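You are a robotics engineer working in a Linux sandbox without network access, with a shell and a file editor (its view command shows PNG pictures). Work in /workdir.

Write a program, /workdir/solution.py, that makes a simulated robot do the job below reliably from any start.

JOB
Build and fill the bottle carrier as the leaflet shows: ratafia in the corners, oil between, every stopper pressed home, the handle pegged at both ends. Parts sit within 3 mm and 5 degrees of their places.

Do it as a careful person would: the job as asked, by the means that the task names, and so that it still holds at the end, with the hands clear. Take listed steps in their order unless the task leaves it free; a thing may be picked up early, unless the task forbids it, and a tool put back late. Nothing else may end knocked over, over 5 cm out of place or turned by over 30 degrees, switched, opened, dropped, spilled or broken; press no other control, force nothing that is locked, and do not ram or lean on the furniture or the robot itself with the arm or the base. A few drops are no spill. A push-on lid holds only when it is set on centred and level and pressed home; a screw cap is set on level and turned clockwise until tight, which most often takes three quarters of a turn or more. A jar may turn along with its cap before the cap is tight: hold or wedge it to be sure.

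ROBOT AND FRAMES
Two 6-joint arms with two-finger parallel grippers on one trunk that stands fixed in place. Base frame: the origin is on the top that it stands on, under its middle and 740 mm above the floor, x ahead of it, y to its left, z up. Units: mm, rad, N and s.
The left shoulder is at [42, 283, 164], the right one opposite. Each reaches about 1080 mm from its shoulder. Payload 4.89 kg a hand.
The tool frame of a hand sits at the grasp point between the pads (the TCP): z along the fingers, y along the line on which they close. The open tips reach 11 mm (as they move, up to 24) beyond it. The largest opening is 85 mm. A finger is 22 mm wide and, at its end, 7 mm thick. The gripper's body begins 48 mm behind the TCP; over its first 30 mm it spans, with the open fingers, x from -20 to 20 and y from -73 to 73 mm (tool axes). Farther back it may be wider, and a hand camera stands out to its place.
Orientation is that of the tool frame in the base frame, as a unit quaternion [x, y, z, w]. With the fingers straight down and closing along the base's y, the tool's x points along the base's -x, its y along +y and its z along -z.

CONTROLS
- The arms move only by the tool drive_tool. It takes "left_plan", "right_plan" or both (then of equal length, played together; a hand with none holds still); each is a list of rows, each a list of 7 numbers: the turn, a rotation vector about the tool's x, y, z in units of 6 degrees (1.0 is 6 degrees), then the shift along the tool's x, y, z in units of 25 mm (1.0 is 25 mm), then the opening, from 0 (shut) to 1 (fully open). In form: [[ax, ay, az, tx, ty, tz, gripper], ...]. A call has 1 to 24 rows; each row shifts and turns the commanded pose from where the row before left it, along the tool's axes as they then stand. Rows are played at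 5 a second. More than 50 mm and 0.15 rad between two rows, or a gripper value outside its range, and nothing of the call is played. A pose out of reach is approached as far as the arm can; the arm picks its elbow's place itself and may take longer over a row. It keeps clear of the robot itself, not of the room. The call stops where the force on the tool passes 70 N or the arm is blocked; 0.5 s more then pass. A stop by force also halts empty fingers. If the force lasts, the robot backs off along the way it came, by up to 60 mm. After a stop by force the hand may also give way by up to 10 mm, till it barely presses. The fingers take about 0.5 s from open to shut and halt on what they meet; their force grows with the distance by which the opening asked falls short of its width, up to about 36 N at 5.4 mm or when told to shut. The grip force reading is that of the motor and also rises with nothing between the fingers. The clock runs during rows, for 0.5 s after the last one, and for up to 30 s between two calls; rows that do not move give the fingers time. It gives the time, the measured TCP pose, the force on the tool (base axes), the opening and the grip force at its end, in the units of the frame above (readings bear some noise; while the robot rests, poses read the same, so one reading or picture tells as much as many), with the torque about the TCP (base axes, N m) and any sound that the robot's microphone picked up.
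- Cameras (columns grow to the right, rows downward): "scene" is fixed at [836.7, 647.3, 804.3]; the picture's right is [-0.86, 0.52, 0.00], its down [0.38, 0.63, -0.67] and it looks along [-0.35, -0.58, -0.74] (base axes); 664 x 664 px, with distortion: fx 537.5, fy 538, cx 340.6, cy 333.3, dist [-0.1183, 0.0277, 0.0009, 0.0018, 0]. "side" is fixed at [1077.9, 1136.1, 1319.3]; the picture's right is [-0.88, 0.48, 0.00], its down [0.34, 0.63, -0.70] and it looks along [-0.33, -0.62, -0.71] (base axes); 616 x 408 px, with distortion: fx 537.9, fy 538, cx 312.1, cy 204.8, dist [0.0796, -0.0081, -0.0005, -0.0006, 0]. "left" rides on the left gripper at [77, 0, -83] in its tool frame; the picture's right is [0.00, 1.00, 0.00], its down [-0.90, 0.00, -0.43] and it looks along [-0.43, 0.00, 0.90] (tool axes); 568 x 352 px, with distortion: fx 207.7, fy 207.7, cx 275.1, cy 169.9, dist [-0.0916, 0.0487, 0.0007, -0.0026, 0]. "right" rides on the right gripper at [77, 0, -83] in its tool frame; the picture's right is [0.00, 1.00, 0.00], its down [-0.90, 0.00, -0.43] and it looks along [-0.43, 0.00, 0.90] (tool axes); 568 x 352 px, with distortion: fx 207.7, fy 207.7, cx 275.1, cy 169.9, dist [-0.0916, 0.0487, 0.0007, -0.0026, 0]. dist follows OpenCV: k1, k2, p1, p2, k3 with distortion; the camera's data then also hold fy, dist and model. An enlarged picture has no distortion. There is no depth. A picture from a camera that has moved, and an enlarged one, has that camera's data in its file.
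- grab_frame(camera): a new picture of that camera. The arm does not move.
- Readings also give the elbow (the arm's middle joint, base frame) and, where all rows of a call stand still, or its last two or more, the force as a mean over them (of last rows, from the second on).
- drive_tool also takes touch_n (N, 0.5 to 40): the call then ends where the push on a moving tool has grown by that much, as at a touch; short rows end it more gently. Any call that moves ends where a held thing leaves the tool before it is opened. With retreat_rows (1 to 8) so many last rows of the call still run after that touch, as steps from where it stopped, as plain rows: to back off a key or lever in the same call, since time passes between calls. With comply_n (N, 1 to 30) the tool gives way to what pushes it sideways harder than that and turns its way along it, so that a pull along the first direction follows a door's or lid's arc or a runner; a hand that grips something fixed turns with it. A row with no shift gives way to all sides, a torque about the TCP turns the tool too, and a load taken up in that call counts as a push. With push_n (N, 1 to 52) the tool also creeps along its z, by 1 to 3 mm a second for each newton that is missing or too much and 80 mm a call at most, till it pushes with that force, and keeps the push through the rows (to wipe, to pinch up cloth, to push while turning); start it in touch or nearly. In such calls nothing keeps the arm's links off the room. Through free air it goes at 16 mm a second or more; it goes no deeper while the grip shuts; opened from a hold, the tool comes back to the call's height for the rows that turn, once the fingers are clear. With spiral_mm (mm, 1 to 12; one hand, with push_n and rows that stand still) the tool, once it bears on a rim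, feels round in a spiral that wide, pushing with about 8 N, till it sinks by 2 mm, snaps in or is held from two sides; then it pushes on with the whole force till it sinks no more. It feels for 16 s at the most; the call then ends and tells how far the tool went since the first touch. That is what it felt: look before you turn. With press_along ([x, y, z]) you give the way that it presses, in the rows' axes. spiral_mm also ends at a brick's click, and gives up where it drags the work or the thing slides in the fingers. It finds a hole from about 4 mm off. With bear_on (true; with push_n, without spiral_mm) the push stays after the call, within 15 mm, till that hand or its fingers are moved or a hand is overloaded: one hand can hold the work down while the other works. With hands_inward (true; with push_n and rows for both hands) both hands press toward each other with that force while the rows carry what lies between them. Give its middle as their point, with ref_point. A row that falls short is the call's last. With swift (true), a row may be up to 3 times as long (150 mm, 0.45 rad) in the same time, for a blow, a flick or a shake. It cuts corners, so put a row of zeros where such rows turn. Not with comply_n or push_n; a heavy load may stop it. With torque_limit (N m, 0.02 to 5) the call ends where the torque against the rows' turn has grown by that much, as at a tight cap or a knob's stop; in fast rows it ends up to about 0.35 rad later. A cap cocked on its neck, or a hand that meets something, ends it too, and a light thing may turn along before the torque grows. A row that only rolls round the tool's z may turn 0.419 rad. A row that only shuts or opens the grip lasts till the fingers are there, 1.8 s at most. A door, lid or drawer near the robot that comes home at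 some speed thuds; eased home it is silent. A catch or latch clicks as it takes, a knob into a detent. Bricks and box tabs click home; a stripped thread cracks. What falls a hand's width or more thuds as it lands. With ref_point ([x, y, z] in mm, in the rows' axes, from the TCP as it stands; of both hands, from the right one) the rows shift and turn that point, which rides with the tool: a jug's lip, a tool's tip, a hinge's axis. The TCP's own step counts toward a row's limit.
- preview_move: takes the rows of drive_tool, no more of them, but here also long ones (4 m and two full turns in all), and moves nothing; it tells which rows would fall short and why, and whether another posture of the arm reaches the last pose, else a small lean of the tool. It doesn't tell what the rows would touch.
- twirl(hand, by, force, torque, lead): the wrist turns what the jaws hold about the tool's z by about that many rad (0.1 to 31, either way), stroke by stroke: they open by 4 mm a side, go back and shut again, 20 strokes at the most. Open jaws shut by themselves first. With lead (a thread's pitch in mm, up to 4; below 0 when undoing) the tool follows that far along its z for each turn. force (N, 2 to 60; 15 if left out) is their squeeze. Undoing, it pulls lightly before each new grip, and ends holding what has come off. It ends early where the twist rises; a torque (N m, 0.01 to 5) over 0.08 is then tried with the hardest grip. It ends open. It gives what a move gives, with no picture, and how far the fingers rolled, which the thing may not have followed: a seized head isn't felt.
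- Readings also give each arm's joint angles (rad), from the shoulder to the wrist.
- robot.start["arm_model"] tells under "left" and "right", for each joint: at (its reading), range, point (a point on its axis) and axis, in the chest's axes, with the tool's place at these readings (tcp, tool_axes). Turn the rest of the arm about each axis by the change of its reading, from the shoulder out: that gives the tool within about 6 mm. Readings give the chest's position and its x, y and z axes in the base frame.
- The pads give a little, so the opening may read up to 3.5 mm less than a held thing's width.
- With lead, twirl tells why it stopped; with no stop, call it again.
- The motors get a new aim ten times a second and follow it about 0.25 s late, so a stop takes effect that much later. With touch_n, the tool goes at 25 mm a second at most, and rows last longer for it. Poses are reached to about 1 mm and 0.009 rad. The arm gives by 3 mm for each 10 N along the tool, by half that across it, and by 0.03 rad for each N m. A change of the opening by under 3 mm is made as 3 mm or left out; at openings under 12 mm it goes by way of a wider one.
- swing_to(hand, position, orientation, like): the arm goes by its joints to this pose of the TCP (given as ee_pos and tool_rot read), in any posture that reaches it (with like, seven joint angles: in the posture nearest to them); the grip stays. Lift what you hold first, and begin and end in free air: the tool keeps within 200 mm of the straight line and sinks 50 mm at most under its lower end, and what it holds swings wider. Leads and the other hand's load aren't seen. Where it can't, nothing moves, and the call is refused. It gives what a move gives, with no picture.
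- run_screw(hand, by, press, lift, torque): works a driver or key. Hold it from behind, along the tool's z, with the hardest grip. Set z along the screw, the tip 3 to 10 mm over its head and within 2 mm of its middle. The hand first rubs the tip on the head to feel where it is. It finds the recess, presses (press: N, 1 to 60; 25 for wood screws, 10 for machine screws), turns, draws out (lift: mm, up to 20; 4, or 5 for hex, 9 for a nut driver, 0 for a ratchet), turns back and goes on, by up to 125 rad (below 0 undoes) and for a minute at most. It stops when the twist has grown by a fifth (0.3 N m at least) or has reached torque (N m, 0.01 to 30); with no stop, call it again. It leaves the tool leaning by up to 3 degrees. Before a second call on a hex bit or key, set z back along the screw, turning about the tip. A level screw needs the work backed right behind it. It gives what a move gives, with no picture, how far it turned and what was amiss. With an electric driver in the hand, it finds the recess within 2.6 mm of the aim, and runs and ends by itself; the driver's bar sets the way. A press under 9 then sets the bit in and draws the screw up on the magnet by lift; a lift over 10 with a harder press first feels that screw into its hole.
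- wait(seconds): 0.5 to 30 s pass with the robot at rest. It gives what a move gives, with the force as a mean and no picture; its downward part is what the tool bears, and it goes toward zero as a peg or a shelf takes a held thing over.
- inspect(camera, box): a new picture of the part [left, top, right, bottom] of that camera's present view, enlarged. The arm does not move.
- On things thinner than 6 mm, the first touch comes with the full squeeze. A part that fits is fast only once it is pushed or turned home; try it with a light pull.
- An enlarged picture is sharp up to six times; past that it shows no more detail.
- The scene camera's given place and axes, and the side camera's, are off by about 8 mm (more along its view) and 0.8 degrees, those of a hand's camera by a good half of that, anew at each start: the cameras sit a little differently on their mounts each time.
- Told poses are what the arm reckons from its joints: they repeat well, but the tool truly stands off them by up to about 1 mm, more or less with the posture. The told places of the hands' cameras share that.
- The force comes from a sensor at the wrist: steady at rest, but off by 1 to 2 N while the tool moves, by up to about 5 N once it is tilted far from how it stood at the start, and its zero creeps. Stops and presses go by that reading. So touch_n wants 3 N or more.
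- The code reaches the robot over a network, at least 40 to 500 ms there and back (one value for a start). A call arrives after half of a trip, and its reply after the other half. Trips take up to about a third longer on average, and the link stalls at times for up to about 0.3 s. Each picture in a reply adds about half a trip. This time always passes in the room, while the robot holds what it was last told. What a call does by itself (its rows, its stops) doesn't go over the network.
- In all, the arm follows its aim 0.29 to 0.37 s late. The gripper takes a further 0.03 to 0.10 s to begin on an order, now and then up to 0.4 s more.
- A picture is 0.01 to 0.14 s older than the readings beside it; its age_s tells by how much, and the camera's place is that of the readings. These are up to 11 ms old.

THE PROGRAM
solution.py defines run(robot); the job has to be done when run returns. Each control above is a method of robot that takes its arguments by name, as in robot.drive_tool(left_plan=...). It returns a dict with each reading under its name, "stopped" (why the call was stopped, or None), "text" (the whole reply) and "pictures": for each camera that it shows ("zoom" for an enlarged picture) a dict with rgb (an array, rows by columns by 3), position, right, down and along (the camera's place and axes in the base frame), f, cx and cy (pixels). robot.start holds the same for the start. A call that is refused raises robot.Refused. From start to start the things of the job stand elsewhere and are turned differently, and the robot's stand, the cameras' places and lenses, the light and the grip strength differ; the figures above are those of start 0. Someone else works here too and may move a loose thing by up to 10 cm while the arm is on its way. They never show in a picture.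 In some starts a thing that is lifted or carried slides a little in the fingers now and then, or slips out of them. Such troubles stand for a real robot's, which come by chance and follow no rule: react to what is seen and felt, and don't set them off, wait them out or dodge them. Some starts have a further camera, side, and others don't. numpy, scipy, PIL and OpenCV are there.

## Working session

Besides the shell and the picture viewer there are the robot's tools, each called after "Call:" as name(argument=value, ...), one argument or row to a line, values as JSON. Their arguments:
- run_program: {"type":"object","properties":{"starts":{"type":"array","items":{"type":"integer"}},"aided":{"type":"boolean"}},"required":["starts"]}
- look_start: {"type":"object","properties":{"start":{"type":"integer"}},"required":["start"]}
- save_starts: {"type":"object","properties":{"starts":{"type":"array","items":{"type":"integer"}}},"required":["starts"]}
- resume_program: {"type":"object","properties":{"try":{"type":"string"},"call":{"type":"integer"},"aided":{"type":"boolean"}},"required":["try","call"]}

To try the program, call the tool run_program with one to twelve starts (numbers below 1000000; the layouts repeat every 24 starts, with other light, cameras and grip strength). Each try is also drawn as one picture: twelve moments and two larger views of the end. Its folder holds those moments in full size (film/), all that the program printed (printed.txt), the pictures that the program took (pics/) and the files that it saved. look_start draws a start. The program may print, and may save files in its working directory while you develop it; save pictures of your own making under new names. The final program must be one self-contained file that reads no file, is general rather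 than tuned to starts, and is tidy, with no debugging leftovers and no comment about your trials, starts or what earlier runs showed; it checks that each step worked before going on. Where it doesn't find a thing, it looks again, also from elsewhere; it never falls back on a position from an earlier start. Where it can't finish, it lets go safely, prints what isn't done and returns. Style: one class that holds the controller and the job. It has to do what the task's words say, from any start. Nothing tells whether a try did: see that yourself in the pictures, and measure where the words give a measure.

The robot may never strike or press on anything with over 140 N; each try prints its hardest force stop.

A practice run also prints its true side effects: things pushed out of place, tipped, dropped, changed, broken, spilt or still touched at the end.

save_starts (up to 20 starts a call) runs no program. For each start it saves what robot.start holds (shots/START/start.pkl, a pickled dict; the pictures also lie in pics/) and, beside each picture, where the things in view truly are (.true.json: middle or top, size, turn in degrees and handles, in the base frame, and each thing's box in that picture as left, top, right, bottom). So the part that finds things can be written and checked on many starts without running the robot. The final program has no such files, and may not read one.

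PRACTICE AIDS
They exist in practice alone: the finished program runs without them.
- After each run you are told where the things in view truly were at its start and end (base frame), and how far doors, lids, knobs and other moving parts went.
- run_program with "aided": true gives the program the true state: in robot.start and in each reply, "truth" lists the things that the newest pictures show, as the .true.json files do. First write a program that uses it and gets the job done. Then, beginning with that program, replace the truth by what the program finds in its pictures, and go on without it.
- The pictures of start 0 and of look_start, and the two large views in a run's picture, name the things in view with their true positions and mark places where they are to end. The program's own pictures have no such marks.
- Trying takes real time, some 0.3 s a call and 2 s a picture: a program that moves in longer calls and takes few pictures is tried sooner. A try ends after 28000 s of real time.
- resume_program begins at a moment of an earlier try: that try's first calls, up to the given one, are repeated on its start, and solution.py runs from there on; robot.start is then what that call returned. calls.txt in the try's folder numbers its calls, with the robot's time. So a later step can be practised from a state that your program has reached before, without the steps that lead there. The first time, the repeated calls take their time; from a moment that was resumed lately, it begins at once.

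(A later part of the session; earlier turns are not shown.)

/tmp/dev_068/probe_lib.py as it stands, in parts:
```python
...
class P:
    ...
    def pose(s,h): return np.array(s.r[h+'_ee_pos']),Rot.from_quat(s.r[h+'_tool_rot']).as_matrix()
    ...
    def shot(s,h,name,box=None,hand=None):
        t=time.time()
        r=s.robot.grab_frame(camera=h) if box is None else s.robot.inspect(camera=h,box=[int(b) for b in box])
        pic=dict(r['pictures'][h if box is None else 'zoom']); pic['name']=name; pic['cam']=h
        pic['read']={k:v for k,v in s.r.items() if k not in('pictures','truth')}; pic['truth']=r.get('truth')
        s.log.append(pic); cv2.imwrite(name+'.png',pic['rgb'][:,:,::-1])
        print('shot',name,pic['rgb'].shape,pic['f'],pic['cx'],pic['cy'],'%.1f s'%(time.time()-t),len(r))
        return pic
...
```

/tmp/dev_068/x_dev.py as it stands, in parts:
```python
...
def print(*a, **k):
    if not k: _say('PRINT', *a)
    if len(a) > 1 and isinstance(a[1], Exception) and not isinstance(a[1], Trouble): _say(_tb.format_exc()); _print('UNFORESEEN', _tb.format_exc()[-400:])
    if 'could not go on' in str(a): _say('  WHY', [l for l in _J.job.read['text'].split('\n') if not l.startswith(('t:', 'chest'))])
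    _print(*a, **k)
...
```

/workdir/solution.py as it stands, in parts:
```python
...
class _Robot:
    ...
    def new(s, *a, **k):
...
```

Call:
run_program(
  starts=[219],
)

```text
start 219: the program ran to its end; ended at 1201 s after 511 calls; force stops 0; side effects: none; picture: runs/069_start219/film.png
truly, at the start (base frame, mm): wooden bottle carrier middle [438.0, 37.0, 29.0], turned 92.0 degrees; long divider middle [365.0, -185.0, 37.0], turned 83.0 degrees; short divider middle [454.0, -196.0, 37.0], turned 83.0 degrees; short divider middle [410.0, -191.0, 37.0], turned 83.0 degrees; small ratafia bottle middle [584.0, -93.0, 63.0], turned -86.0 degrees; small oil bottle middle [519.0, -201.0, 63.0], turned 101.0 degrees; small ratafia bottle middle [532.0, -291.0, 63.0], turned 94.0 degrees; small ratafia bottle middle [498.0, 220.0, 63.0], turned 105.0 degrees; small oil bottle middle [480.0, 348.0, 63.0], turned 89.0 degrees; small ratafia bottle middle [611.0, 245.0, 63.0], turned 83.0 degrees; carrier handle middle [464.0, 475.0, 100.0], turned 178.0 degrees; handle peg middle [615.0, 45.0, 9.0], turned -90.0 degrees; handle peg middle [559.0, 111.0, 9.0], turned -84.0 degrees; cork stopper middle [368.0, 191.0, 21.0], turned 75.0 degrees; cork stopper middle [381.0, 237.0, 21.0], turned 75.0 degrees; cork stopper middle [393.0, 284.0, 21.0], turned 75.0 degrees
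truly, at the end (base frame, mm): wooden bottle carrier middle [438.0, 38.0, 29.0], turned 93.0 degrees; long divider middle [438.0, 38.0, 31.0], turned 93.0 degrees; short divider middle [440.0, 11.0, 31.0], turned -177.0 degrees; short divider middle [437.0, 65.0, 31.0], turned 3.0 degrees; small ratafia bottle middle [468.0, -14.0, 69.0], turned -112.0 degrees; small oil bottle middle [465.0, 40.0, 69.0], turned 134.0 degrees; small ratafia bottle middle [461.0, 92.0, 69.0], turned -173.0 degrees; small ratafia bottle middle [415.0, -16.0, 69.0], turned 49.0 degrees; small oil bottle middle [412.0, 37.0, 69.0], turned 62.0 degrees; small ratafia bottle middle [410.0, 89.0, 69.0], turned 26.0 degrees; carrier handle middle [438.0, 38.0, 100.0], turned 93.0 degrees; handle peg middle [433.0, 137.0, 35.0], turned 93.0 degrees; handle peg middle [444.0, -61.0, 35.0], turned -87.0 degrees; cork stopper middle [468.0, -14.0, 132.0], turned 78.0 degrees; cork stopper middle [415.0, -16.0, 132.0], turned -12.0 degrees; cork stopper middle [412.0, 37.0, 132.0], turned 138.0 degrees
The carrier is built and filled.
```

```bash
cd /workdir; ls runs/068_start219/pics/*.png | sed -n 24,45p | xargs -n1 basename | tr '\n' ' '; ls runs/068_start219/film; cat > /tmp/st.py <<'E'
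import glob,re,collections
rows=[]
for f in sorted(glob.glob('/workdir/runs/0[4-6]*/log.txt')):
    kind=None; ev=[]
    for l in open(f):
        m=re.search(r'PICK (\w+) (long divider|short divider|handle|bottle|cork|peg|carrier)',l)
        if m: kind=m.group(2); ev=[]
        if kind in('long divider','short divider','handle'):
            m=re.search(r"drive \w+ \{'touch_n': (\d+)\}.*\(([-\d.]+) ([-\d.]+) ([-\d.]+)\|.*F (\[.*?\]) ?(\S*)",l)
            if m and m.group(1) in '46': ev.append('f%s z%s%s'%(m.group(1),m.group(4),'T' if m.group(6) else ''))
            m=re.search(r'SPIRAL.*first touch: (\[.*?\])',l)
            if m: ev.append('S'+m.group(1)+('' if 'stopped in row' in l else ' TIMEOUT'))
            elif 'SPIRAL' in l: ev.append('S?')
            m=re.search(r'slide_in (\w+) short ([-\d.]+)',l)
            if m: rows.append((f.split('/')[-2],kind,m.group(1),m.group(2),ev[-8:])); ev=[]
c=collections.Counter((k,any(e.startswith('S') for e in ev),ok) for _,k,ok,_,ev in rows)
for k in sorted(c): print(k,c[k])
for r in rows:
    if any(e.startswith('S') for e in r[4]) or r[2]=='False':
        i=max([j for j,e in enumerate(r[4]) if e.startswith('f4')]+[0])
        print(r[0],r[1][:5],r[2],r[3],' '.join(r[4][i:]))
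E
python3 /tmp/st.py | cut -c1-200
```

```text
060_zoom.png 061_zoom.png 062_zoom.png 064_zoom.png 065_zoom.png 066_zoom.png 079_zoom.png 086_zoom.png 097_zoom.png 098_zoom.png 099_zoom.png 101_zoom.png 102_zoom.png 103_zoom.png 112_zoom.png 118_zoom.png 121_zoom.png 123_zoom.png 125_zoom.png 128_zoom.png 130_zoom.png 136_zoom.png 00_0s.png
01_18s.png
02_50s.png
03_84s.png
04_106s.png
05_128s.png
06_167s.png
07_212s.png
08_253s.png
09_310s.png
10_395s.png
11_457s.png
('handle', False, 'True') 48
('handle', True, 'False') 6
('handle', True, 'True') 7
('long divider', False, 'True') 48
('long divider', True, 'False') 5
('long divider', True, 'True') 9
('short divider', False, 'True') 95
('short divider', True, 'False') 4
('short divider', True, 'True') 20
045_start13 short True -0.41 f4 z107.3T S[-3.0, -1.0, -0.2] TIMEOUT
047_start144 long  True -0.32 f4 z107.4T S[-0.6, 0.0, -49.8]
047_start67 handl True 0.89 f4 z228.1T S[1.8, -4.2, 0.0]
047_start68 long  False 56.50 f4 z103.7 f6 z91.3T S[0.1, 0.2, -9.3] TIMEOUT S[0.0, 2.7, 0.2] TIMEOUT
047_start68 short True -0.55 f4 z107.5T S[-0.6, 3.1, -0.3] TIMEOUT
047_start68 handl False 49.95 f4 z224.2 f6 z223.5T S[1.6, -1.2, -0.9] TIMEOUT S[-5.6, 1.2, -1.7] TIMEOUT
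047_start68 handl False 50.20 f4 z223.8 f6 z218.5T S[-1.0, -1.4, -1.1] TIMEOUT S[1.5, 1.3, -0.8] TIMEOUT
047_start68 handl False 50.36 f4 z225.1 f6 z215.5T S[4.9, 5.9, -1.2] TIMEOUT S[-0.4, 2.5, -0.3] TIMEOUT
047_start68 handl False 50.36 f4 z224.3 f6 z218.3T S[0.3, 1.3, -3.6] TIMEOUT S[0.8, -1.2, -2.0] TIMEOUT
047_start68 handl False 50.37 f4 z224.0 f6 z217.7T S[1.0, 0.9, -10.0] S[0.6, 2.5, -5.8] TIMEOUT
047_start68 handl False 51.99 f4 z224.5 f6 z197.1T S[-2.9, -1.0, -1.4] TIMEOUT S[-1.8, 0.9, -2.7] TIMEOUT
047_start68 handl True -0.32 f4 z225.4 f6 z196.7T S[3.1, 4.0, -5.3] S[-2.4, 9.8, -6.5] TIMEOUT
047_start71 long  True -2.10 f4 z106.1T S[0.5, 3.3, -1.7] TIMEOUT
047_start71 short False 58.67 f4 z106.2T S[0.4, -0.3, -23.1] S[-2.0, 3.0, -9.7]
047_start71 short True -0.79 f4 z105.7T S[-0.9, -2.3, -1.2] TIMEOUT
047_start71 handl True -0.88 f4 z227.4T S[-0.6, 1.5, -1.3] TIMEOUT
047_start97 short True -0.07 f4 z111.3T S[-0.3, -0.4, -48.9]
053_start169 long  True -1.76 f4 z113.1T S[-3.2, -0.2, -1.0] TIMEOUT
053_start170 short True 1.32 f4 z108.5 f6 z86.5T S[-0.3, 0.6, -23.6]
053_start175 short True -0.79 f4 z107.2T S[0.1, -1.1, -49.4]
053_start183 short False 59.29 f4 z106.9T S[-0.5, -0.1, -18.2] S[2.2, 2.2, -13.1]
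053_start183 short False 58.04 f4 z106.4T S[-1.0, 0.1, -14.5] S[0.1, -1.2, -11.7] TIMEOUT
053_start183 short False 59.16 f4 z106.1T S[-0.7, 0.2, -21.4] S[4.9, -0.7, -17.5]
053_start185 short True 0.17 f4 z108.1T S[0.1, -0.6, -49.3]
053_start187 short True -0.01 f4 z106.2T S[0.2, 3.3, -0.6] TIMEOUT
054_start171 short True -0.31 f4 z106.9T S[-0.9, 2.7, -0.3] TIMEOUT
054_start171 handl True 0.51 f4 z228.3T S[-2.5, 1.9, -0.3]
054_start172 long  False 56.18 f4 z108.5 f6 z84.6T S[-2.8, 0.9, -3.6] TIMEOUT S[-2.3, -1.3, -3.0] TIMEOUT
054_start173 long  True -0.36 f4 z106.9T S[-1.0, 0.1, -49.5]
054_start174 handl True 1.59 f4 z227.1T S[-3.7, 2.1, -0.7]
057_start180 long  True -1.59 f4 z106.2T S[0.0, 3.1, -1.1] TIMEOUT
057_start181 short True -0.87 f4 z104.6 f6 z81.7T S[0.1, 2.9, -0.4] TIMEOUT
057_start182 long  True -0.52 f4 z107.0T S[-2.7, -0.1, -1.5] TIMEOUT
057_start182 short True 1.73 f4 z101.7 f6 z81.3T S[-1.0, 0.2, -24.3]
057_start184 short True -0.24 f4 z107.6T S[-0.3, 0.0, -49.2]
057_start189 long  False 57.22 f4 z109.1T f6 z94.6T S[0.3, 2.2, -23.5] S[-3.2, -0.3, -0.4] TIMEOUT
057_start189 long  False 57.46 f4 z106.0T S[-0.2, 0.4, -13.8] S[-2.7, 2.7, -0.5] TIMEOUT
057_start189 handl True -0.74 f4 z227.9T S[-0.1, -0.3, -1.0] TIMEOUT
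057_start190 short True 0.51 f4 z108.0T S[-3.4, -0.3, -0.6] TIMEOUT
061_start195 short True 0.18 f4 z107.6T S[-2.8, -1.3, -0.2] TIMEOUT
062_start201 long  False 56.29 f4 z106.0T S[-0.6, -0.2, -27.9] S[2.5, 0.2, -2.8] TIMEOUT
062_start203 short True 0.37 f4 z103.1 f6 z80.5T S[-0.5, 3.3, -0.5] TIMEOUT
062_start203 handl True 0.30 f4 z229.0T S[-4.3, -0.4, -0.4]
062_start206 short True -0.09 f4 z103.8 f6 z81.5T S[-0.2, 1.6, -24.4]
062_start207 short True 0.94 f4 z107.5T S[3.3, 0.5, -0.3] TIMEOUT
067_start208 long  True 0.37 f4 z107.4T S[0.1, 0.7, -48.4]
067_start209 long  True 0.27 f4 z107.2T S[-1.4, 2.9, -0.5] TIMEOUT
067_start209 short True 0.91 f4 z107.1T S[-3.5, -0.1, -0.2] TIMEOUT
067_start212 short True 1.21 f4 z102.1 f6 z64.0T S[0.7, -2.4, -5.1] TIMEOUT
067_start214 short True 0.04 f4 z107.0T S[0.5, -1.1, -24.3]
067_start215 long  True -0.32 f4 z107.1T S[0.2, 1.1, -48.9]
```

```bash
cd /workdir; for r in 065_start189 066_start172; do echo == $r; grep -v "fit[0-9]* other\|settle\|CHECK" runs/$r/log.txt | head -24 | cut -c1-230; done; grep -n "groove\|slot" solution.py | head; python3 - <<'E'
from PIL import Image
ims=[Image.open(f'/workdir/runs/068_start219/pics/{n}_zoom.png').convert('RGB') for n in ('101','102','103','112')]
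print([i.size for i in ims])
W=Image.new('RGB',(1400,900))
for k,i in enumerate(ims):
    i.thumbnail((700,450)); W.paste(i,(k%2*700,k//2*450))
W.save('/tmp/w219.png')
E
```

```text
== 065_start189
 154.7 #57   UNWEDGE from (467.9 -82.8 68.8|-94.3 t19.1) 14.31554342581348
 164.5 #62   drive right {'touch_n': 6} w None -> 4.8 (468.5 -74.5 72.9|-94.3 t38.6) F [2.3 -0.2 3.2] stopped in row 5 (right hand): TOU 
 164.5 #62   UNWEDGE to (468.5 -74.5 72.9|-94.3 t38.6) 18.051213947952704
 168.3 #63   drive right {'push_n': 8, 'spiral_mm': 3, 'press_along': [-0.6304809586204274, -0.0017712950245802328, 0.7762026947460325]} w None -> 4.8 (467.5 -74.6 66.1|-94.3 t35.3) F [2.2 0.9 2.4] stopped in row 3 (right hand): i
 168.3 #63   EXTRA the right tool went since the first touch [-0.9, 0.1, -5.5]
 168.3 #63   SPIRAL (467.5 -74.6 66.1|-94.3 t35.3) ["right joints allow a turn about the tool's z of: [3.665, -2.269]", 'the right tool went since the first touch: [-0.9, 0.1, -5.5]', 'stopped in row 3 (right hand): it sank and be
 168.3 #63   UNWEDGE from (467.5 -74.6 66.1|-94.3 t35.3) 13.427496820255087
 174.3 #66 Traceback (most recent call last):
  File "solution.py", line 2209, in run
    j.work()
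    ~~~~~~^^
  File "solution.py", line 2223, in work
    if j.short_of(hand,target)>=5: r()
                                   ~^^
  File "solution.py", line 2222, in <lambda>
    for r in (lambda: j.unwedge(hand,target,depth), lambda: j.spiral(hand,-Z), lambda: j.unwedge(hand,target,depth)):
                                                                                       ~~~~~~~~~^^^^^^^^^^^^^^^^^^^
  File "solution.py", line 2161, in new
    r = old(s, *a, **k)
  File "solution.py", line 1935, in unwedge
    ~~~~~~~~~~~^^^^^^^^^^^^^^^^^^^^^^^^^^^^^^^^^^^^^^^^^^^^^^^^^^^^^^^^^^^^^^^^^^^^^^^^^^^^^^^^^^^
  File "solution.py", line 2161, in new
    r = old(s, *a, **k)
    if self.drive(hand, line(self.aim[hand], shift(*back * 5) @ aim, 10, 0.05) + [shift(*back * 2) @ aim, aim, aim]):
== 066_start172
 150.1 #60   UNWEDGE from (430.0 -57.8 80.0|-114.0 t15.8) 18.487652878731133
 156.7 #65   drive right {'touch_n': 6} w None -> 4.8 (430.3 -56.1 80.3|-114.1 t13.4) F [0.2 -0.7 0.4] stopped in row 2 (right hand): TOU 
 156.7 #65   UNWEDGE to (430.3 -56.1 80.3|-114.1 t13.4) 20.283284279150678
 174.1 #66   drive right {'push_n': 8, 'spiral_mm': 3, 'press_along': [0.22685448013027873, -0.00912201693458786, 0.9738859448887568]} w None -> 5.2 (427.8 -54.1 77.2|-114.1 t12.8) F [-0.8 -2.9 5.6]  
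 174.1 #66   EXTRA the right tool went since the first touch [-2.6, 2.0, -3.3]
 174.1 #66   SPIRAL (427.8 -54.1 77.2|-114.1 t12.8) ["right joints allow a turn about the tool's z of: [3.665, -2.269]", 'the right tool went since the first touch: [-2.6, 2.0, -3.3]']
 174.1 #66   UNWEDGE from (427.8 -54.1 77.2|-114.1 t12.8) 17.154634888497753
 180.6 #71   drive right {'touch_n': 6} w None -> 4.8 (428.3 -52.6 77.5|-114.3 t10.7) F [-0.1 -1.1 1.2] stopped in row 2 (right hand): TOU 
 180.6 #71   UNWEDGE to (428.3 -52.6 77.5|-114.3 t10.7) 20.02862648954425
 180.6 #71 PRINT short 20.02862648954425
 182.2 #72   drive right {} w 17 -> 16.8 (428.3 -52.6 77.5|-114.3 t10.7) F [0.1 -0.2 -0.7]  
 184.8 #74   fit4 long divider [2] sh 0.52 n 151 d [-0.0 -1.6 0.1] [-0.0 -0.0 -0.9] (433.7 -53.8 6.1|-114.2 t0.0)
266:def divider_shape(half_length, slots, slots_up):
267:    cuts = [-half_length] + [x + s * 2.9 for x in slots for s in (-1, 1)] + [half_length]
268:    whole, cut = ((0, 25), (25, 50)) if slots_up else ((25, 50), (0, 25))
1916:        """Slides a divider or the handle down into its grooves."""
[(568, 351), (568, 351), (568, 351), (568, 351)]
```

View /tmp/w219.png

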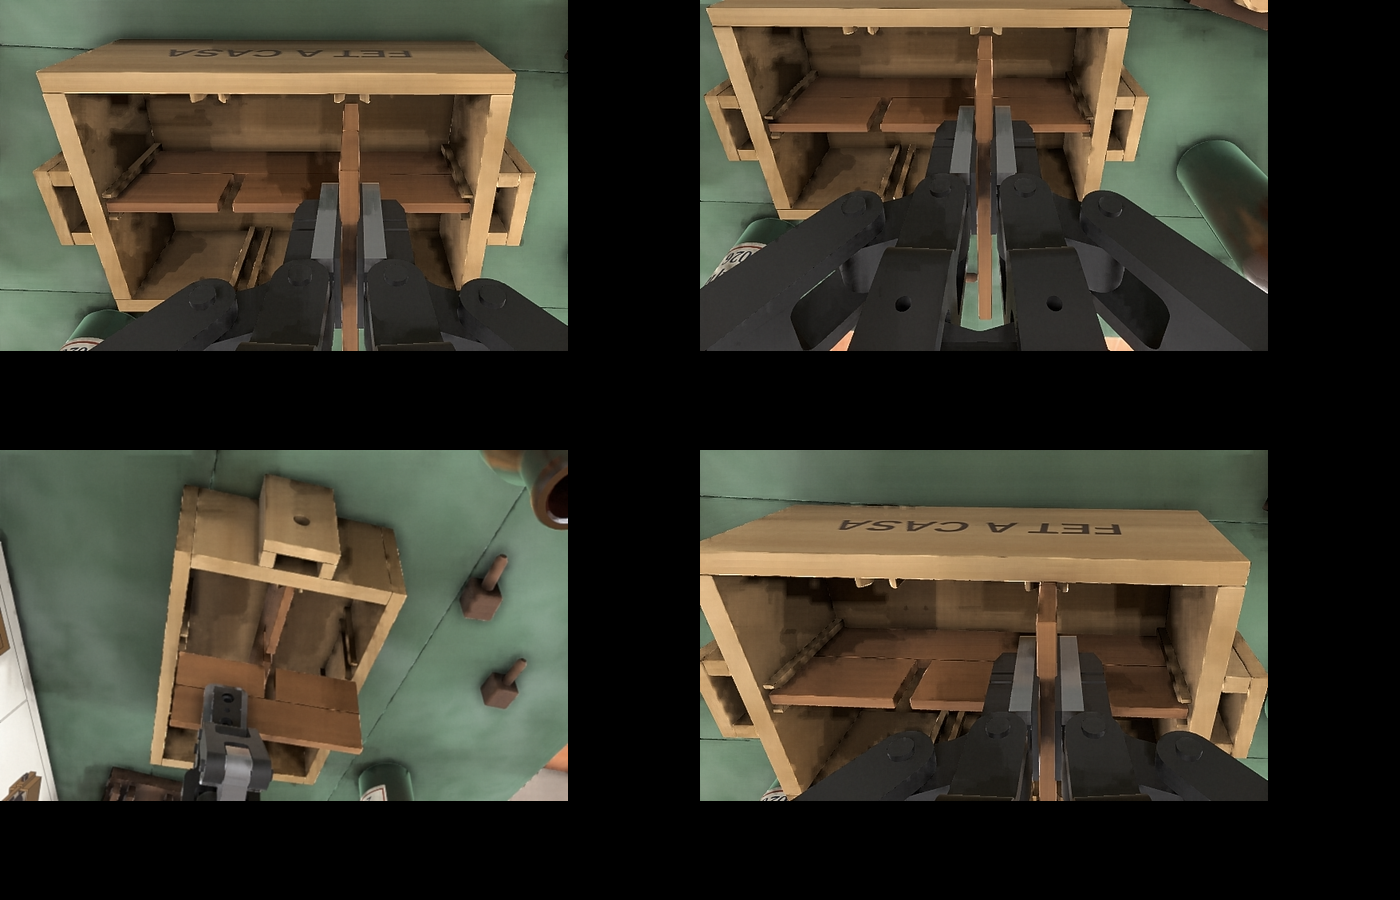

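```bash
cd /workdir; cat dev/probe_lib.py; sed -n 18,75p runs/069_start219/log.txt | cut -c1-200; sed -n '/^_RESUME/,$p' runs/066_start172/solution.py | cut -c1-200
```

```text
import numpy as np, cv2, pickle, time
from scipy.spatial.transform import Rotation as Rot
DOWN=np.diag([-1.,1,-1])
def rz(a): return Rot.from_rotvec([0,0,a]).as_matrix()
def ry(a): return Rot.from_rotvec([0,a,0]).as_matrix()
def rx(a): return Rot.from_rotvec([a,0,0]).as_matrix()
CAM_P=np.array([77.,0,-83]); CAM_T=np.arctan2(.43,.9028)
CAM_R=np.array([[0,1,0],[-np.cos(CAM_T),0,-np.sin(CAM_T)],[-np.sin(CAM_T),0,np.cos(CAM_T)]]).T
def ori(yaw,tilt=0):
    "yaw: heading of the tool's -x; tilt>0 swings the fingers towards that heading"
    return rz(yaw)@DOWN@ry(-tilt)
class P:
    def __init__(s,robot):
        s.robot=robot; s.r=robot.start; s.g={'left':1.,'right':1.}; s.log=[]
    def pose(s,h): return np.array(s.r[h+'_ee_pos']),Rot.from_quat(s.r[h+'_tool_rot']).as_matrix()
    def rows(s,p0,R0,p1,R1,g,step=45,n=None):
        w=Rot.from_matrix(R0.T@R1).as_rotvec()
        n=n or max(1,int(np.ceil(max(np.linalg.norm(p1-p0)/step,np.linalg.norm(w)/.14))))
        out=[];R=R0
        for i in range(n):
            out.append([*(w/n/np.radians(6)),*(R.T@(p1-p0)/n/25),g]); R=R@Rot.from_rotvec(w/n).as_matrix()
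        return [[float(x) for x in r] for r in out]
    def go(s,h,p=None,R=None,g=None,step=45,say=False,**kw):
        p0,R0=s.pose(h)
        p=p0 if p is None else np.array(p,float); R=R0 if R is None else R
        if g is not None: s.g[h]=g
        rows=s.rows(p0,R0,p,R,s.g[h],step)
        for i in range(0,len(rows),24):
            t=time.time()
            s.r=s.robot.drive_tool(**{h+'_plan':rows[i:i+24]},**kw)
            if s.r['stopped']: break
        p1,R1=s.pose(h)
        if say or s.r['stopped']: print(h,'t',s.r['t'],'real %.1f'%(time.time()-t),'rows',len(rows),'to',p.round(1),'err',(p1-p).round(1),np.degrees(Rot.from_matrix(R1@R.T).as_rotvec()).round(2),'F',s.r[h+'_force'],'T',s.r[h+'_torque'],'w',s.r[h+'_width'],s.r[h+'_grasp_force'],s.r['stopped'],list(s.r['pictures']),[l for l in s.r['text'].split('\n') if not l.startswith(('t:','left','right','chest'))])
        return s.r
    def aim(s,h,target,dist,yaw,tilt,**kw):
        R=ori(yaw,tilt); along=R@CAM_R[:,2]
        p=np.array(target)-along*dist-R@CAM_P
        return s.go(h,p,R,**kw)
    def shot(s,h,name,box=None,hand=None):
        t=time.time()
        r=s.robot.grab_frame(camera=h) if box is None else s.robot.inspect(camera=h,box=[int(b) for b in box])
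        pic=dict(r['pictures'][h if box is None else 'zoom']); pic['name']=name; pic['cam']=h
        pic['read']={k:v for k,v in s.r.items() if k not in('pictures','truth')}; pic['truth']=r.get('truth')
        s.log.append(pic); cv2.imwrite(name+'.png',pic['rgb'][:,:,::-1])
        print('shot',name,pic['rgb'].shape,pic['f'],pic['cx'],pic['cy'],'%.1f s'%(time.time()-t),len(r))
        return pic
    def dump(s): pickle.dump(s.log,open('log.pkl','wb'))
  66.2 #33 PICK right long divider (364.8 -184.8 12.0|82.7 t0.0) heading 83 tilt 0 cpu 14
  80.5 #34   drive right {} w 22 -> 21.8 (410.3 -256.1 509.9|180.0 t0.3) F [-0.1 0.3 -0.3]  
  85.4 #36   fit0 other [18] sh 0.99 n 279 d [-0.3 -0.1 0.0] [0.3 -0.0 -0.0] (364.8 -185.1 12.0|82.6 t0.3)
  88.0 #37   settle  [-0.46 0.08 -0.46] [-0.07 0.07 -0.18]
  90.2 #38   drive right {'touch_n': 6} w None -> 21.8 (365.0 -185.6 62.5|-97.5 t0.3) F [0.1 0.2 0.2]  
  90.2 #38   settle  [-0.47 -0.02 -0.66] [-0.07 0.07 -0.18]
  91.8 #39   drive right {} w 0 -> 4.8 (365.0 -185.6 62.4|-97.5 t0.3) F [0.1 -0.2 0.6]  
  94.0 #40 CHECK
 109.6 #44   drive left {} w 85.0 -> 85.1 (557.9 107.9 285.4|30.3 t29.8) F [1.2 3.1 2.7]  
 109.6 #44   watch True (557.9 107.9 285.4|30.3 t29.8)
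 109.6 #45   fit1 other [19] sh 0.87 n 291 d [-0.1 -0.4 0.0] [0.0 0.0 -0.0] (438.5 37.1 0.0|92.5 t0.0)
 109.6 #47   fit2 carrier [21] sh 0.80 n 338 d [0.2 0.3 0.2] [0.1 -0.0 -0.1] (438.1 37.2 0.2|92.4 t0.1)
 109.6 #47   fit3 other [20, 21] sh 0.75 n 332 d [-0.1 -0.1 0.9] [-0.0 -0.1 -0.2] (437.3 37.0 79.4|92.0 t0.3)
 109.6 #47   fit4 other [20, 21] sh 0.72 n 318 d [-0.3 -0.1 2.1] [0.0 -2.0 -0.1] (437.3 38.0 80.7|92.1 t1.6)
 112.5 #49   fit5 other [22] sh 0.94 n 298 d [-0.0 -0.1 0.0] [0.0 0.0 0.0] (438.5 37.1 0.0|92.5 t0.0)
 112.5 #51   fit6 carrier [24] sh 0.78 n 321 d [0.1 0.5 0.3] [0.1 -0.0 -0.1] (438.0 37.2 0.3|92.4 t0.1)
 112.5 #51   fit7 other [23, 24] sh 0.77 n 336 d [0.2 0.1 -0.4] [0.0 0.3 0.2] (438.0 36.3 63.7|93.0 t0.5)
 112.5 #51   fit8 other [23, 24] sh 0.76 n 336 d [0.2 0.1 -0.4] [0.0 0.3 0.2] (437.9 36.3 63.7|93.0 t0.5)
 115.3 #52   settle  [0.37 -0.38 0.03] [-0.34 -0.16 -0.06]
 117.3 #53   drive right {'touch_n': 4} w None -> 4.8 (438.3 36.9 103.3|-87.7 t0.4) F [-0.1 -0.1 -0.1]  
 121.0 #54   drive right {'touch_n': 6} w None -> 4.8 (438.5 36.8 56.5|-87.7 t0.4) F [0.0 -0.1 0.7] stopped in row 14 (right hand): TO 
 121.0 #54   slide_in True short 0.52
 122.6 #55   drive right {} w 17 -> 16.6 (438.5 36.8 56.5|-87.7 t0.4) F [0.1 -0.4 0.1]  
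 125.2 #57   fit9 long divider [25] sh 0.99 n 285 d [-0.1 -1.2 0.3] [-0.9 0.0 -0.3] (439.8 37.1 6.3|92.2 t0.9)
 125.2 #57 CHECK
 125.2 #57 PICK right short divider (409.4 -190.5 12.0|82.6 t0.0) heading 83 tilt 0 cpu 20
 136.8 #60   drive right {} w 22 -> 21.8 (438.1 36.7 126.3|-87.7 t0.4) F [0.2 0.0 -0.4]  
 142.2 #62   fit10 other [26] sh 0.94 n 187 d [-0.0 -0.7 0.0] [-0.6 0.0 -0.2] (410.2 -190.6 12.0|82.4 t0.6)
 144.5 #63   settle  [0.16 0.42 -0.36] [0.10 -0.29 -0.13]
 146.8 #64   drive right {'touch_n': 6} w None -> 21.8 (406.9 -214.2 63.1|-97.7 t0.6) F [0.0 -0.1 0.6]  
 146.8 #64   settle  [0.16 0.43 -0.06] [0.10 -0.29 -0.13]
 148.4 #65   drive right {} w 0 -> 4.8 (406.8 -214.2 63.0|-97.5 t0.5) F [-0.3 0.4 0.3]  
 150.6 #66 CHECK
 167.4 #69   drive left {} w 85.0 -> 85.1 (400.1 197.6 284.9|105.2 t30.1) F [0.4 1.3 2.1]  
 167.4 #69   watch True (400.1 197.6 284.9|105.2 t30.1)
 167.4 #70   fit11 other [27] sh 0.97 n 423 d [0.1 -0.4 0.0] [0.0 0.0 -0.1] (438.9 37.2 0.0|92.4 t0.0)
 167.4 #72   fit12 carrier [29] sh 0.99 n 394 d [-0.0 0.3 0.4] [0.0 0.1 0.0] (438.6 37.1 0.4|92.4 t0.1)
 167.4 #72   fit13 other [28, 29] sh 0.77 n 261 d [0.8 -0.4 0.4] [0.0 0.3 -0.3] (438.0 63.5 81.0|2.1 t0.5)
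 167.4 #72   fit14 other [28, 29] sh 0.81 n 273 d [0.9 -0.3 1.2] [-0.0 0.8 -0.2] (437.8 63.6 81.5|2.2 t0.9)
 170.6 #74   fit15 other [30] sh 0.95 n 380 d [-0.1 0.3 0.0] [0.0 0.0 -0.0] (438.6 37.1 0.0|92.4 t0.0)
 170.6 #76   fit16 carrier [32] sh 0.99 n 406 d [0.1 0.1 0.3] [0.0 0.0 0.0] (438.4 37.1 0.3|92.4 t0.0)
 170.6 #76   fit17 other [31, 32] sh 0.71 n 236 d [-0.3 0.1 0.0] [-0.0 -0.6 -0.7] (438.0 63.6 65.6|2.1 t0.6)
 170.6 #76   fit18 other [31, 32] sh 0.74 n 247 d [-0.5 0.1 -0.2] [0.0 0.3 -0.5] (437.2 63.7 65.0|2.2 t0.4)
 173.6 #77   settle  [0.10 -0.23 0.38] [0.03 -0.16 -0.02]
 175.7 #78   drive right {'touch_n': 4} w None -> 4.8 (413.2 63.0 104.3|-176.8 t0.7) F [0.2 -0.3 0.5]  
 179.4 #79   drive right {'touch_n': 6} w None -> 4.8 (412.8 62.7 56.9|-176.8 t0.4) F [0.1 0.3 1.3] stopped in row 14 (right hand): TO 
 179.4 #79   slide_in True short 0.36
 180.8 #80   drive right {} w 17 -> 16.6 (412.8 62.7 56.9|-176.8 t0.4) F [0.0 -0.4 0.3]  
 183.4 #82   fit19 short divider [33] sh 0.99 n 135 d [-0.7 0.3 -0.5] [-0.3 0.0 0.7] (436.8 63.8 5.5|3.0 t0.3)
 183.4 #82 CHECK
 183.4 #82 PICK right short divider (454.1 -196.4 12.0|82.8 t0.0) heading -97 tilt 15 cpu 29
 195.8 #85   drive right {} w 22 -> 21.8 (412.7 62.5 126.3|-176.8 t0.4) F [-0.1 -0.4 -0.3]  
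 203.5 #88   fit20 other [34] sh 1.00 n 140 d [-0.1 -1.1 -0.0] [0.1 0.0 -0.5] (455.1 -196.7 12.0|82.2 t0.1)
 205.8 #89   settle  [0.03 0.39 0.69] [-0.13 0.18 -0.02]
 208.0 #90   drive right {'touch_n': 6} w None -> 21.8 (451.3 -226.6 68.9|82.2 t14.8) F [0.4 -0.3 0.9]  
 208.0 #90   settle  [-0.21 -0.18 0.52] [-0.13 0.18 -0.02]
 209.6 #91   drive right {} w 0 -> 4.8 (451.2 -226.7 68.9|82.2 t14.8) F [0.1 -0.4 1.1]  
 211.8 #92 CHECK
_RESUME = (60, b'eJzt2wd0FdXaMODQFSkWLIAo1osNAQuoyBlABaUIRIqFkpBIgoF0eldBMCpKLBQLIEoRe0FRTiyABRuiqLGAXUSKiCgi/OeQoiIBr+K9313/86xFJuedvWfed+reSRhR9uYVx8RsNzS3Tk7ZuIw+mbnbv0tJvDwrN6dc1sC0xMzcnKqxyX3SUhL
def _patch(j):
    hand=[h for h in HANDS if j.load[h]][0]; b=j.load[hand]
    j.aim={h:j.tool(h) for h in HANDS}; j.jaws[j.other(hand)]=OPEN
    j.carrier.pose=np.array([[0.39495310273419176, -0.9187012825944216, 0.0, 435.12959785119824], [0.9187012825944215, 0.39495310273419176, 0.0, -54.43218891473421], [0.0, 0.0, 1.0, 0.0], [0.0, 0.0, 0
    seat=next(s for s in j.seats if s.part is None)
    target=min((seat.pose@t for t in HANDLING[seat.kind].turns),key=lambda t:unlike(j.carrier.pose@t,j.tool(hand)@b.grip))
    def work():
        depth=RIM-seat.pose[2,3]
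        for r in (lambda: j.unwedge(hand,target,depth), lambda: j.spiral(hand,-Z), lambda: j.unwedge(hand,target,depth)):
            if j.short_of(hand,target)>=5: r()
        print('short',j.short_of(hand,target))
        j.let_go(hand,'carrier',17,Z*70); j.confirm(hand,b,target)
    j.work=work
_wrap('unwedge', before=lambda s, h, t, d: _say('  UNWEDGE from', _P(s.tool(h)), s.short_of(h, t)), after=lambda s, r, h, t, d: _say('  UNWEDGE to', _P(s.tool(h)), s.short_of(h, t)))
```

```bash
cd /workdir; cat > /tmp/rock.py <<'E'
def run(robot):
    p=P(robot); h='right'
    def say(tag):
        r=p.r; q,R=p.pose(h)
        print(tag,'t',r['t'],q.round(1),'tilt %.1f'%np.degrees(np.arcsin(R[2,0])),'F',r[h+'_force'],'T',(R.T@np.array(r[h+'_torque'])).round(2),(r['stopped'] or '')[:60])
    def truth(tag):
        r=robot.grab_frame(camera='left')
        print(tag,[(t.get('name'),t.get('middle'),t.get('turn')) for t in r.get('truth',[]) if 'divider' in str(t.get('name')) or 'wooden' in str(t.get('name'))] if MODE!='raw' else r.get('truth')[:2])
    say('start'); truth('a'); p.shot('left','before',(150,40,420,210))
    for ang in ANGS:
        q,R=p.pose(h)
        ref=R.T@(np.array([q[0],q[1],48])-q)
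        n=int(abs(ang)/RATE)
        p.r=robot.drive_tool(right_plan=[[0,ang/n/6,0,0,0,0,0]]*n,push_n=PUSH,press_along=(R.T@[0,0,-1.]).tolist(),ref_point=ref.tolist())
        say('rock %d'%ang)
    truth('b'); p.shot('left','after',(150,40,420,210))
MODE='raw'; ANGS=(4,-4,-4,4,6,-6,-6,6); RATE=0.4; PUSH=6
E
cat dev/probe_lib.py /tmp/rock.py > solution.py
```

```text
(no output)
```

Call:
resume_program(
  try="068_start219",
  call=86,
  aided=true,
)

```text
start 219: the program ran to its end; ended at 239 s after 12 calls; force stops 0; side effects: bc short1 is still touched; picture: runs/070_start219/film.png
truly, at the start (base frame, mm): wooden bottle carrier middle [438.0, 37.0, 29.0], turned 92.0 degrees; long divider middle [365.0, -185.0, 37.0], turned 83.0 degrees; short divider middle [454.0, -196.0, 37.0], turned 83.0 degrees; short divider middle [410.0, -191.0, 37.0], turned 83.0 degrees; small ratafia bottle middle [584.0, -93.0, 63.0], turned -86.0 degrees; small oil bottle middle [519.0, -201.0, 63.0], turned 101.0 degrees; small ratafia bottle middle [532.0, -291.0, 63.0], turned 94.0 degrees; small ratafia bottle middle [498.0, 220.0, 63.0], turned 105.0 degrees; small oil bottle middle [480.0, 348.0, 63.0], turned 89.0 degrees; small ratafia bottle middle [611.0, 245.0, 63.0], turned 83.0 degrees; carrier handle middle [464.0, 475.0, 100.0], turned 178.0 degrees; handle peg middle [615.0, 45.0, 9.0], turned -90.0 degrees; handle peg middle [559.0, 111.0, 9.0], turned -84.0 degrees; cork stopper middle [368.0, 191.0, 21.0], turned 75.0 degrees; cork stopper middle [381.0, 237.0, 21.0], turned 75.0 degrees; cork stopper middle [393.0, 284.0, 21.0], turned 75.0 degrees
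truly, at the end (base frame, mm): wooden bottle carrier middle [438.0, 36.0, 29.0], turned 90.0 degrees; long divider middle [438.0, 36.0, 31.0], turned 90.0 degrees; short divider middle [454.0, -196.0, 37.0], turned 83.0 degrees; short divider middle [438.0, 63.0, 31.0], turned 0.0 degrees; small ratafia bottle middle [584.0, -93.0, 63.0], turned -86.0 degrees; small oil bottle middle [519.0, -201.0, 63.0], turned 101.0 degrees; small ratafia bottle middle [532.0, -291.0, 63.0], turned 94.0 degrees; small ratafia bottle middle [498.0, 220.0, 63.0], turned 105.0 degrees; small oil bottle middle [480.0, 348.0, 63.0], turned 89.0 degrees; small ratafia bottle middle [611.0, 245.0, 63.0], turned 83.0 degrees; carrier handle middle [464.0, 475.0, 100.0], turned 178.0 degrees; handle peg middle [615.0, 45.0, 9.0], turned -90.0 degrees; handle peg middle [559.0, 111.0, 9.0], turned -84.0 degrees; cork stopper middle [368.0, 191.0, 21.0], turned 75.0 degrees; cork stopper middle [381.0, 237.0, 21.0], turned 75.0 degrees; cork stopper middle [393.0, 284.0, 21.0], turned 75.0 degrees
start t 211.9 [411.7  62.4  84.1] tilt -2.5 F [-2.5, 0.4, 8.8] T [-0.01  0.24  0.22] 
a [{'name': 'wooden bottle carrier', 'centre': [438.0, 36.0, 29.0], 'size': [200.0, 117.0, 58.0], 'yaw': 90.0, 'tilt': 0, 'foot_top_z': [0.0, 58.0]}, {'name': 'long divider', 'centre': [438.0, 36.0, 31.0], 'size': [153.0, 5.0, 50.0], 'yaw': 90.0, 'tilt': 0, 'foot_top_z': [6.0, 56.0]}]
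shot before (351, 568, 3) 409.0 261.4 268.9 0.7 s 5
rock 4 t 215.2 [414.   62.1  73.9] tilt 1.4 F [0.4, -0.3, 0.0] T [-0.05  0.07 -0.02] 
rock -4 t 218.0 [412.7  62.2  65.2] tilt -2.4 F [1.4, 0.9, 5.0] T [-0.03  0.25  0.02] 
rock -4 t 220.8 [411.5  62.7  63.1] tilt -6.2 F [-0.2, -0.2, 5.3] T [0.01 0.37 0.  ] 
rock 4 t 223.6 [412.5  62.6  54.8] tilt -3.3 F [0.0, -0.7, 6.3] T [-0.06 -0.23  0.01] 
rock 6 t 227.4 [413.7  62.4  54.3] tilt 2.3 F [2.4, 0.0, 4.1] T [ 0.01 -0.38 -0.02] 
rock -6 t 231.2 [412.   62.4  54.2] tilt -1.9 F [0.2, -1.3, 6.1] T [-0.04  0.39 -0.01] 
rock -6 t 235.0 [410.3  62.4  54.4] tilt -8.3 F [-2.3, 0.4, 5.2] T [-0.02  0.38  0.01] 
rock 6 t 238.8 [412.6  62.6  53.9] tilt -3.4 F [1.8, -0.5, 4.5] T [-0.03 -0.28 -0.01] 
b [{'name': 'wooden bottle carrier', 'centre': [438.0, 36.0, 29.0], 'size': [200.0, 117.0, 58.0], 'yaw': 90.0, 'tilt': 0, 'foot_top_z': [0.0, 58.0]}, {'name': 'long divider', 'centre': [438.0, 36.0, 31.0], 'size': [153.0, 5.0, 50.0], 'yaw': 90.0, 'tilt': 0, 'foot_top_z': [6.0, 56.0]}]
shot after (351, 568, 3) 409.0 261.4 268.9 0.6 s 5
```

```bash
cd /workdir; for r in 062_start201 057_start189 054_start172 053_start183 047_start71 047_start68; do echo == $r; grep -B4 "slide_in False" runs/$r/log.txt | grep "SPIRAL" | cut -c1-62; done; python3 - <<'E'
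s=open('/tmp/rock.py').read()
s=s.replace("(t.get('name'),t.get('middle'),t.get('turn'))","(t['name'][:6],t['centre'],t['yaw'],t['tilt'])").replace("MODE='raw'","MODE=''")
s=s.replace("        say('rock %d'%ang)\n","        say('rock %d'%ang)\n        if p.pose(h)[0][2]<59: break\n").replace("ANGS=(4,-4,-4,4,6,-6,-6,6); RATE=0.4","ANGS=(3,-3,-3,3,3,-3,-3,3,6,-6,-6,6); RATE=0.3")
open('/tmp/rock.py','w').write(s)
E
cat dev/probe_lib.py /tmp/rock.py > solution.py
```

```text
== 062_start201
 120.7 #54   SPIRAL (430.0 -53.7 76.9|-100.1 t0.8) ["right joi
 138.0 #55   SPIRAL (432.3 -53.4 74.1|-100.7 t1.1) ["right joi
== 057_start189
 154.7 #57   SPIRAL (468.0 -82.8 69.0|-94.3 t19.1) ["right joi
 172.4 #58   SPIRAL (464.9 -83.1 68.3|-93.2 t19.4) ["right joi
 200.6 #68   SPIRAL (465.2 -79.1 65.9|-95.0 t34.5) ["right joi
 218.2 #69   SPIRAL (462.5 -76.4 65.1|-95.8 t34.2) ["right joi
== 054_start172
 150.1 #60   SPIRAL (430.1 -57.8 79.8|-114.0 t15.8) ["right jo
 167.1 #61   SPIRAL (427.8 -59.1 76.8|-114.2 t15.9) ["right jo
== 053_start183
 349.3 #154   SPIRAL (187.1 -27.3 87.4|-179.3 t1.3) ["left joi
 360.1 #155   SPIRAL (189.1 -25.0 74.0|-178.9 t0.7) ["left joi
 373.6 #163   SPIRAL (188.9 -25.3 90.5|-178.1 t0.3) ["left joi
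 390.9 #164   SPIRAL (189.5 -26.5 78.8|-178.5 t0.3) ["left joi
 410.8 #176   SPIRAL (190.0 -25.9 83.2|-178.5 t2.1) ["left joi
 423.4 #177   SPIRAL (195.0 -26.4 65.8|-178.3 t2.8) ["left joi
== 047_start71
 282.0 #108   SPIRAL (431.8 -55.3 82.4|-177.7 t1.1) ["right jo
 290.4 #109   SPIRAL (429.7 -52.1 72.1|-177.6 t0.9) ["right jo
== 047_start68
 223.1 #75   SPIRAL (433.6 -17.8 80.8|-87.8 t3.0) ["right join
 240.2 #76   SPIRAL (433.8 -15.2 81.1|-87.3 t3.0) ["right join
1468.0 #544   SPIRAL (426.9 -17.2 222.4|-92.7 t25.8) ["left jo
1485.1 #545   SPIRAL (421.3 -15.9 220.7|-93.3 t26.9) ["left jo
1566.0 #565   SPIRAL (425.6 -12.9 217.4|-92.9 t27.8) ["left jo
1583.2 #566   SPIRAL (427.2 -11.8 216.6|-91.5 t28.1) ["left jo
1659.3 #583   SPIRAL (430.0 -5.4 213.8|-95.8 t27.5) ["left joi
1676.5 #584   SPIRAL (429.6 -3.0 213.3|-96.3 t27.5) ["left joi
1823.3 #624   SPIRAL (426.1 -11.7 214.0|-96.7 t27.1) ["left jo
1840.5 #625   SPIRAL (427.0 -12.8 212.1|-93.0 t27.1) ["left jo
1920.5 #643   SPIRAL (429.1 -9.7 204.3|-98.0 t25.6) ["left joi
1938.1 #644   SPIRAL (430.1 -7.2 198.4|-97.8 t25.8) ["left joi
2019.4 #662   SPIRAL (422.2 -5.6 195.6|-97.7 t24.3) ["left joi
2036.6 #663   SPIRAL (420.3 -4.1 192.8|-94.4 t24.8) ["left joi
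```

Call:
resume_program(
  try="054_start172",
  call=60,
  aided=true,
)

```text
start 172: the program ran to its end; ended at 192 s after 16 calls; force stops 0; side effects: bc long is still touched; picture: runs/071_start172/film.png
truly, at the start (base frame, mm): wooden bottle carrier middle [435.0, -54.0, 29.0], turned 67.0 degrees; long divider middle [309.0, -321.0, 37.0], turned 116.0 degrees; short divider middle [390.0, -282.0, 37.0], turned 116.0 degrees; short divider middle [350.0, -302.0, 37.0], turned 116.0 degrees; small ratafia bottle middle [568.0, -223.0, 63.0], turned 97.0 degrees; small oil bottle middle [603.0, -295.0, 63.0], turned 52.0 degrees; small ratafia bottle middle [556.0, -406.0, 63.0], turned 77.0 degrees; small ratafia bottle middle [503.0, 125.0, 63.0], turned 126.0 degrees; small oil bottle middle [533.0, 245.0, 63.0], turned 113.0 degrees; small ratafia bottle middle [598.0, 119.0, 63.0], turned 35.0 degrees; carrier handle middle [420.0, 365.0, 100.0], turned 177.0 degrees; handle peg middle [589.0, -133.0, 9.0], turned 46.0 degrees; handle peg middle [580.0, 28.0, 9.0], turned 73.0 degrees; cork stopper middle [426.0, 149.0, 21.0], turned 87.0 degrees; cork stopper middle [428.0, 197.0, 21.0], turned 87.0 degrees; cork stopper middle [430.0, 245.0, 21.0], turned 87.0 degrees
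truly, at the end (base frame, mm): wooden bottle carrier middle [432.0, -53.0, 29.0], turned 67.0 degrees; long divider middle [432.0, -53.0, 52.0], turned -113.0 degrees; short divider middle [390.0, -282.0, 37.0], turned 116.0 degrees; short divider middle [350.0, -302.0, 37.0], turned 116.0 degrees; small ratafia bottle middle [568.0, -223.0, 63.0], turned 97.0 degrees; small oil bottle middle [603.0, -295.0, 63.0], turned 52.0 degrees; small ratafia bottle middle [556.0, -406.0, 63.0], turned 77.0 degrees; small ratafia bottle middle [503.0, 125.0, 63.0], turned 126.0 degrees; small oil bottle middle [533.0, 245.0, 63.0], turned 113.0 degrees; small ratafia bottle middle [598.0, 119.0, 63.0], turned 35.0 degrees; carrier handle middle [420.0, 365.0, 100.0], turned 177.0 degrees; handle peg middle [589.0, -133.0, 9.0], turned 46.0 degrees; handle peg middle [580.0, 28.0, 9.0], turned 73.0 degrees; cork stopper middle [426.0, 149.0, 21.0], turned 87.0 degrees; cork stopper middle [428.0, 197.0, 21.0], turned 87.0 degrees; cork stopper middle [430.0, 245.0, 21.0], turned 87.0 degrees
start t 150.1 [430.  -57.8  80. ] tilt -15.8 F [-2.4, -3.7, 8.9] T [-0.08 -0.03  0.01] 
a [('wooden', [433.0, -53.0, 29.0], 66.0, 0), ('long d', [432.0, -53.0, 51.0], -114.0, 4), ('short ', [390.0, -282.0, 37.0], 116.0, 0), ('short ', [350.0, -302.0, 37.0], 116.0, 0)]
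shot before (351, 568, 3) 409.0 261.4 268.9 0.5 s 5
rock 3 t 153.3 [431.4 -56.2  79.9] tilt -13.5 F [0.7, -3.7, 5.9] T [ 0.06 -0.36  0.01] 
rock -3 t 156.1 [430.9 -56.7  79.4] tilt -15.2 F [-0.9, -0.1, 5.7] T [-0.06  0.13  0.02] 
rock -3 t 158.9 [430.7 -57.6  78.3] tilt -18.6 F [1.7, 2.5, 4.9] T [-0.04  0.06  0.03] 
rock 3 t 161.7 [430.8 -56.8  78.6] tilt -16.6 F [-0.6, -1.9, 6.2] T [-0.15 -0.28  0.04] 
rock 3 t 164.4 [431.3 -55.8  78.6] tilt -13.5 F [0.2, -2.9, 7.9] T [-0.03 -0.17  0.11] 
rock -3 t 167.2 [430.7 -56.7  78.1] tilt -15.5 F [0.6, 2.6, 3.8] T [0.07 0.11 0.1 ] 
rock -3 t 170.0 [430.  -58.   77.1] tilt -18.3 F [-0.3, 1.0, 6.3] T [-0.05  0.23  0.02] 
rock 3 t 172.8 [430.1 -57.   77.3] tilt -16.4 F [0.6, -2.8, 5.6] T [-0.05 -0.19  0.  ] 
rock 6 t 177.6 [431.5 -54.5  77.1] tilt -10.4 F [-1.3, -1.2, 5.2] T [-0.14 -0.35 -0.01] 
rock -6 t 182.4 [430.6 -56.6  75.7] tilt -15.3 F [-0.1, 0.7, 6.9] T [-0.13  0.23  0.02] 
rock -6 t 187.2 [429.1 -59.3  74.8] tilt -21.5 F [-0.4, 0.7, 6.3] T [-0.07  0.29  0.04] 
rock 6 t 192.0 [430.2 -57.3  74.8] tilt -16.3 F [-0.6, -1.0, 5.3] T [-0.13 -0.22  0.02] 
b [('wooden', [432.0, -53.0, 29.0], 67.0, 0), ('long d', [432.0, -53.0, 52.0], -113.0, 4), ('short ', [390.0, -282.0, 37.0], 116.0, 0), ('short ', [350.0, -302.0, 37.0], 116.0, 0)]
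shot after (351, 568, 3) 409.0 261.4 268.9 0.7 s 5
```

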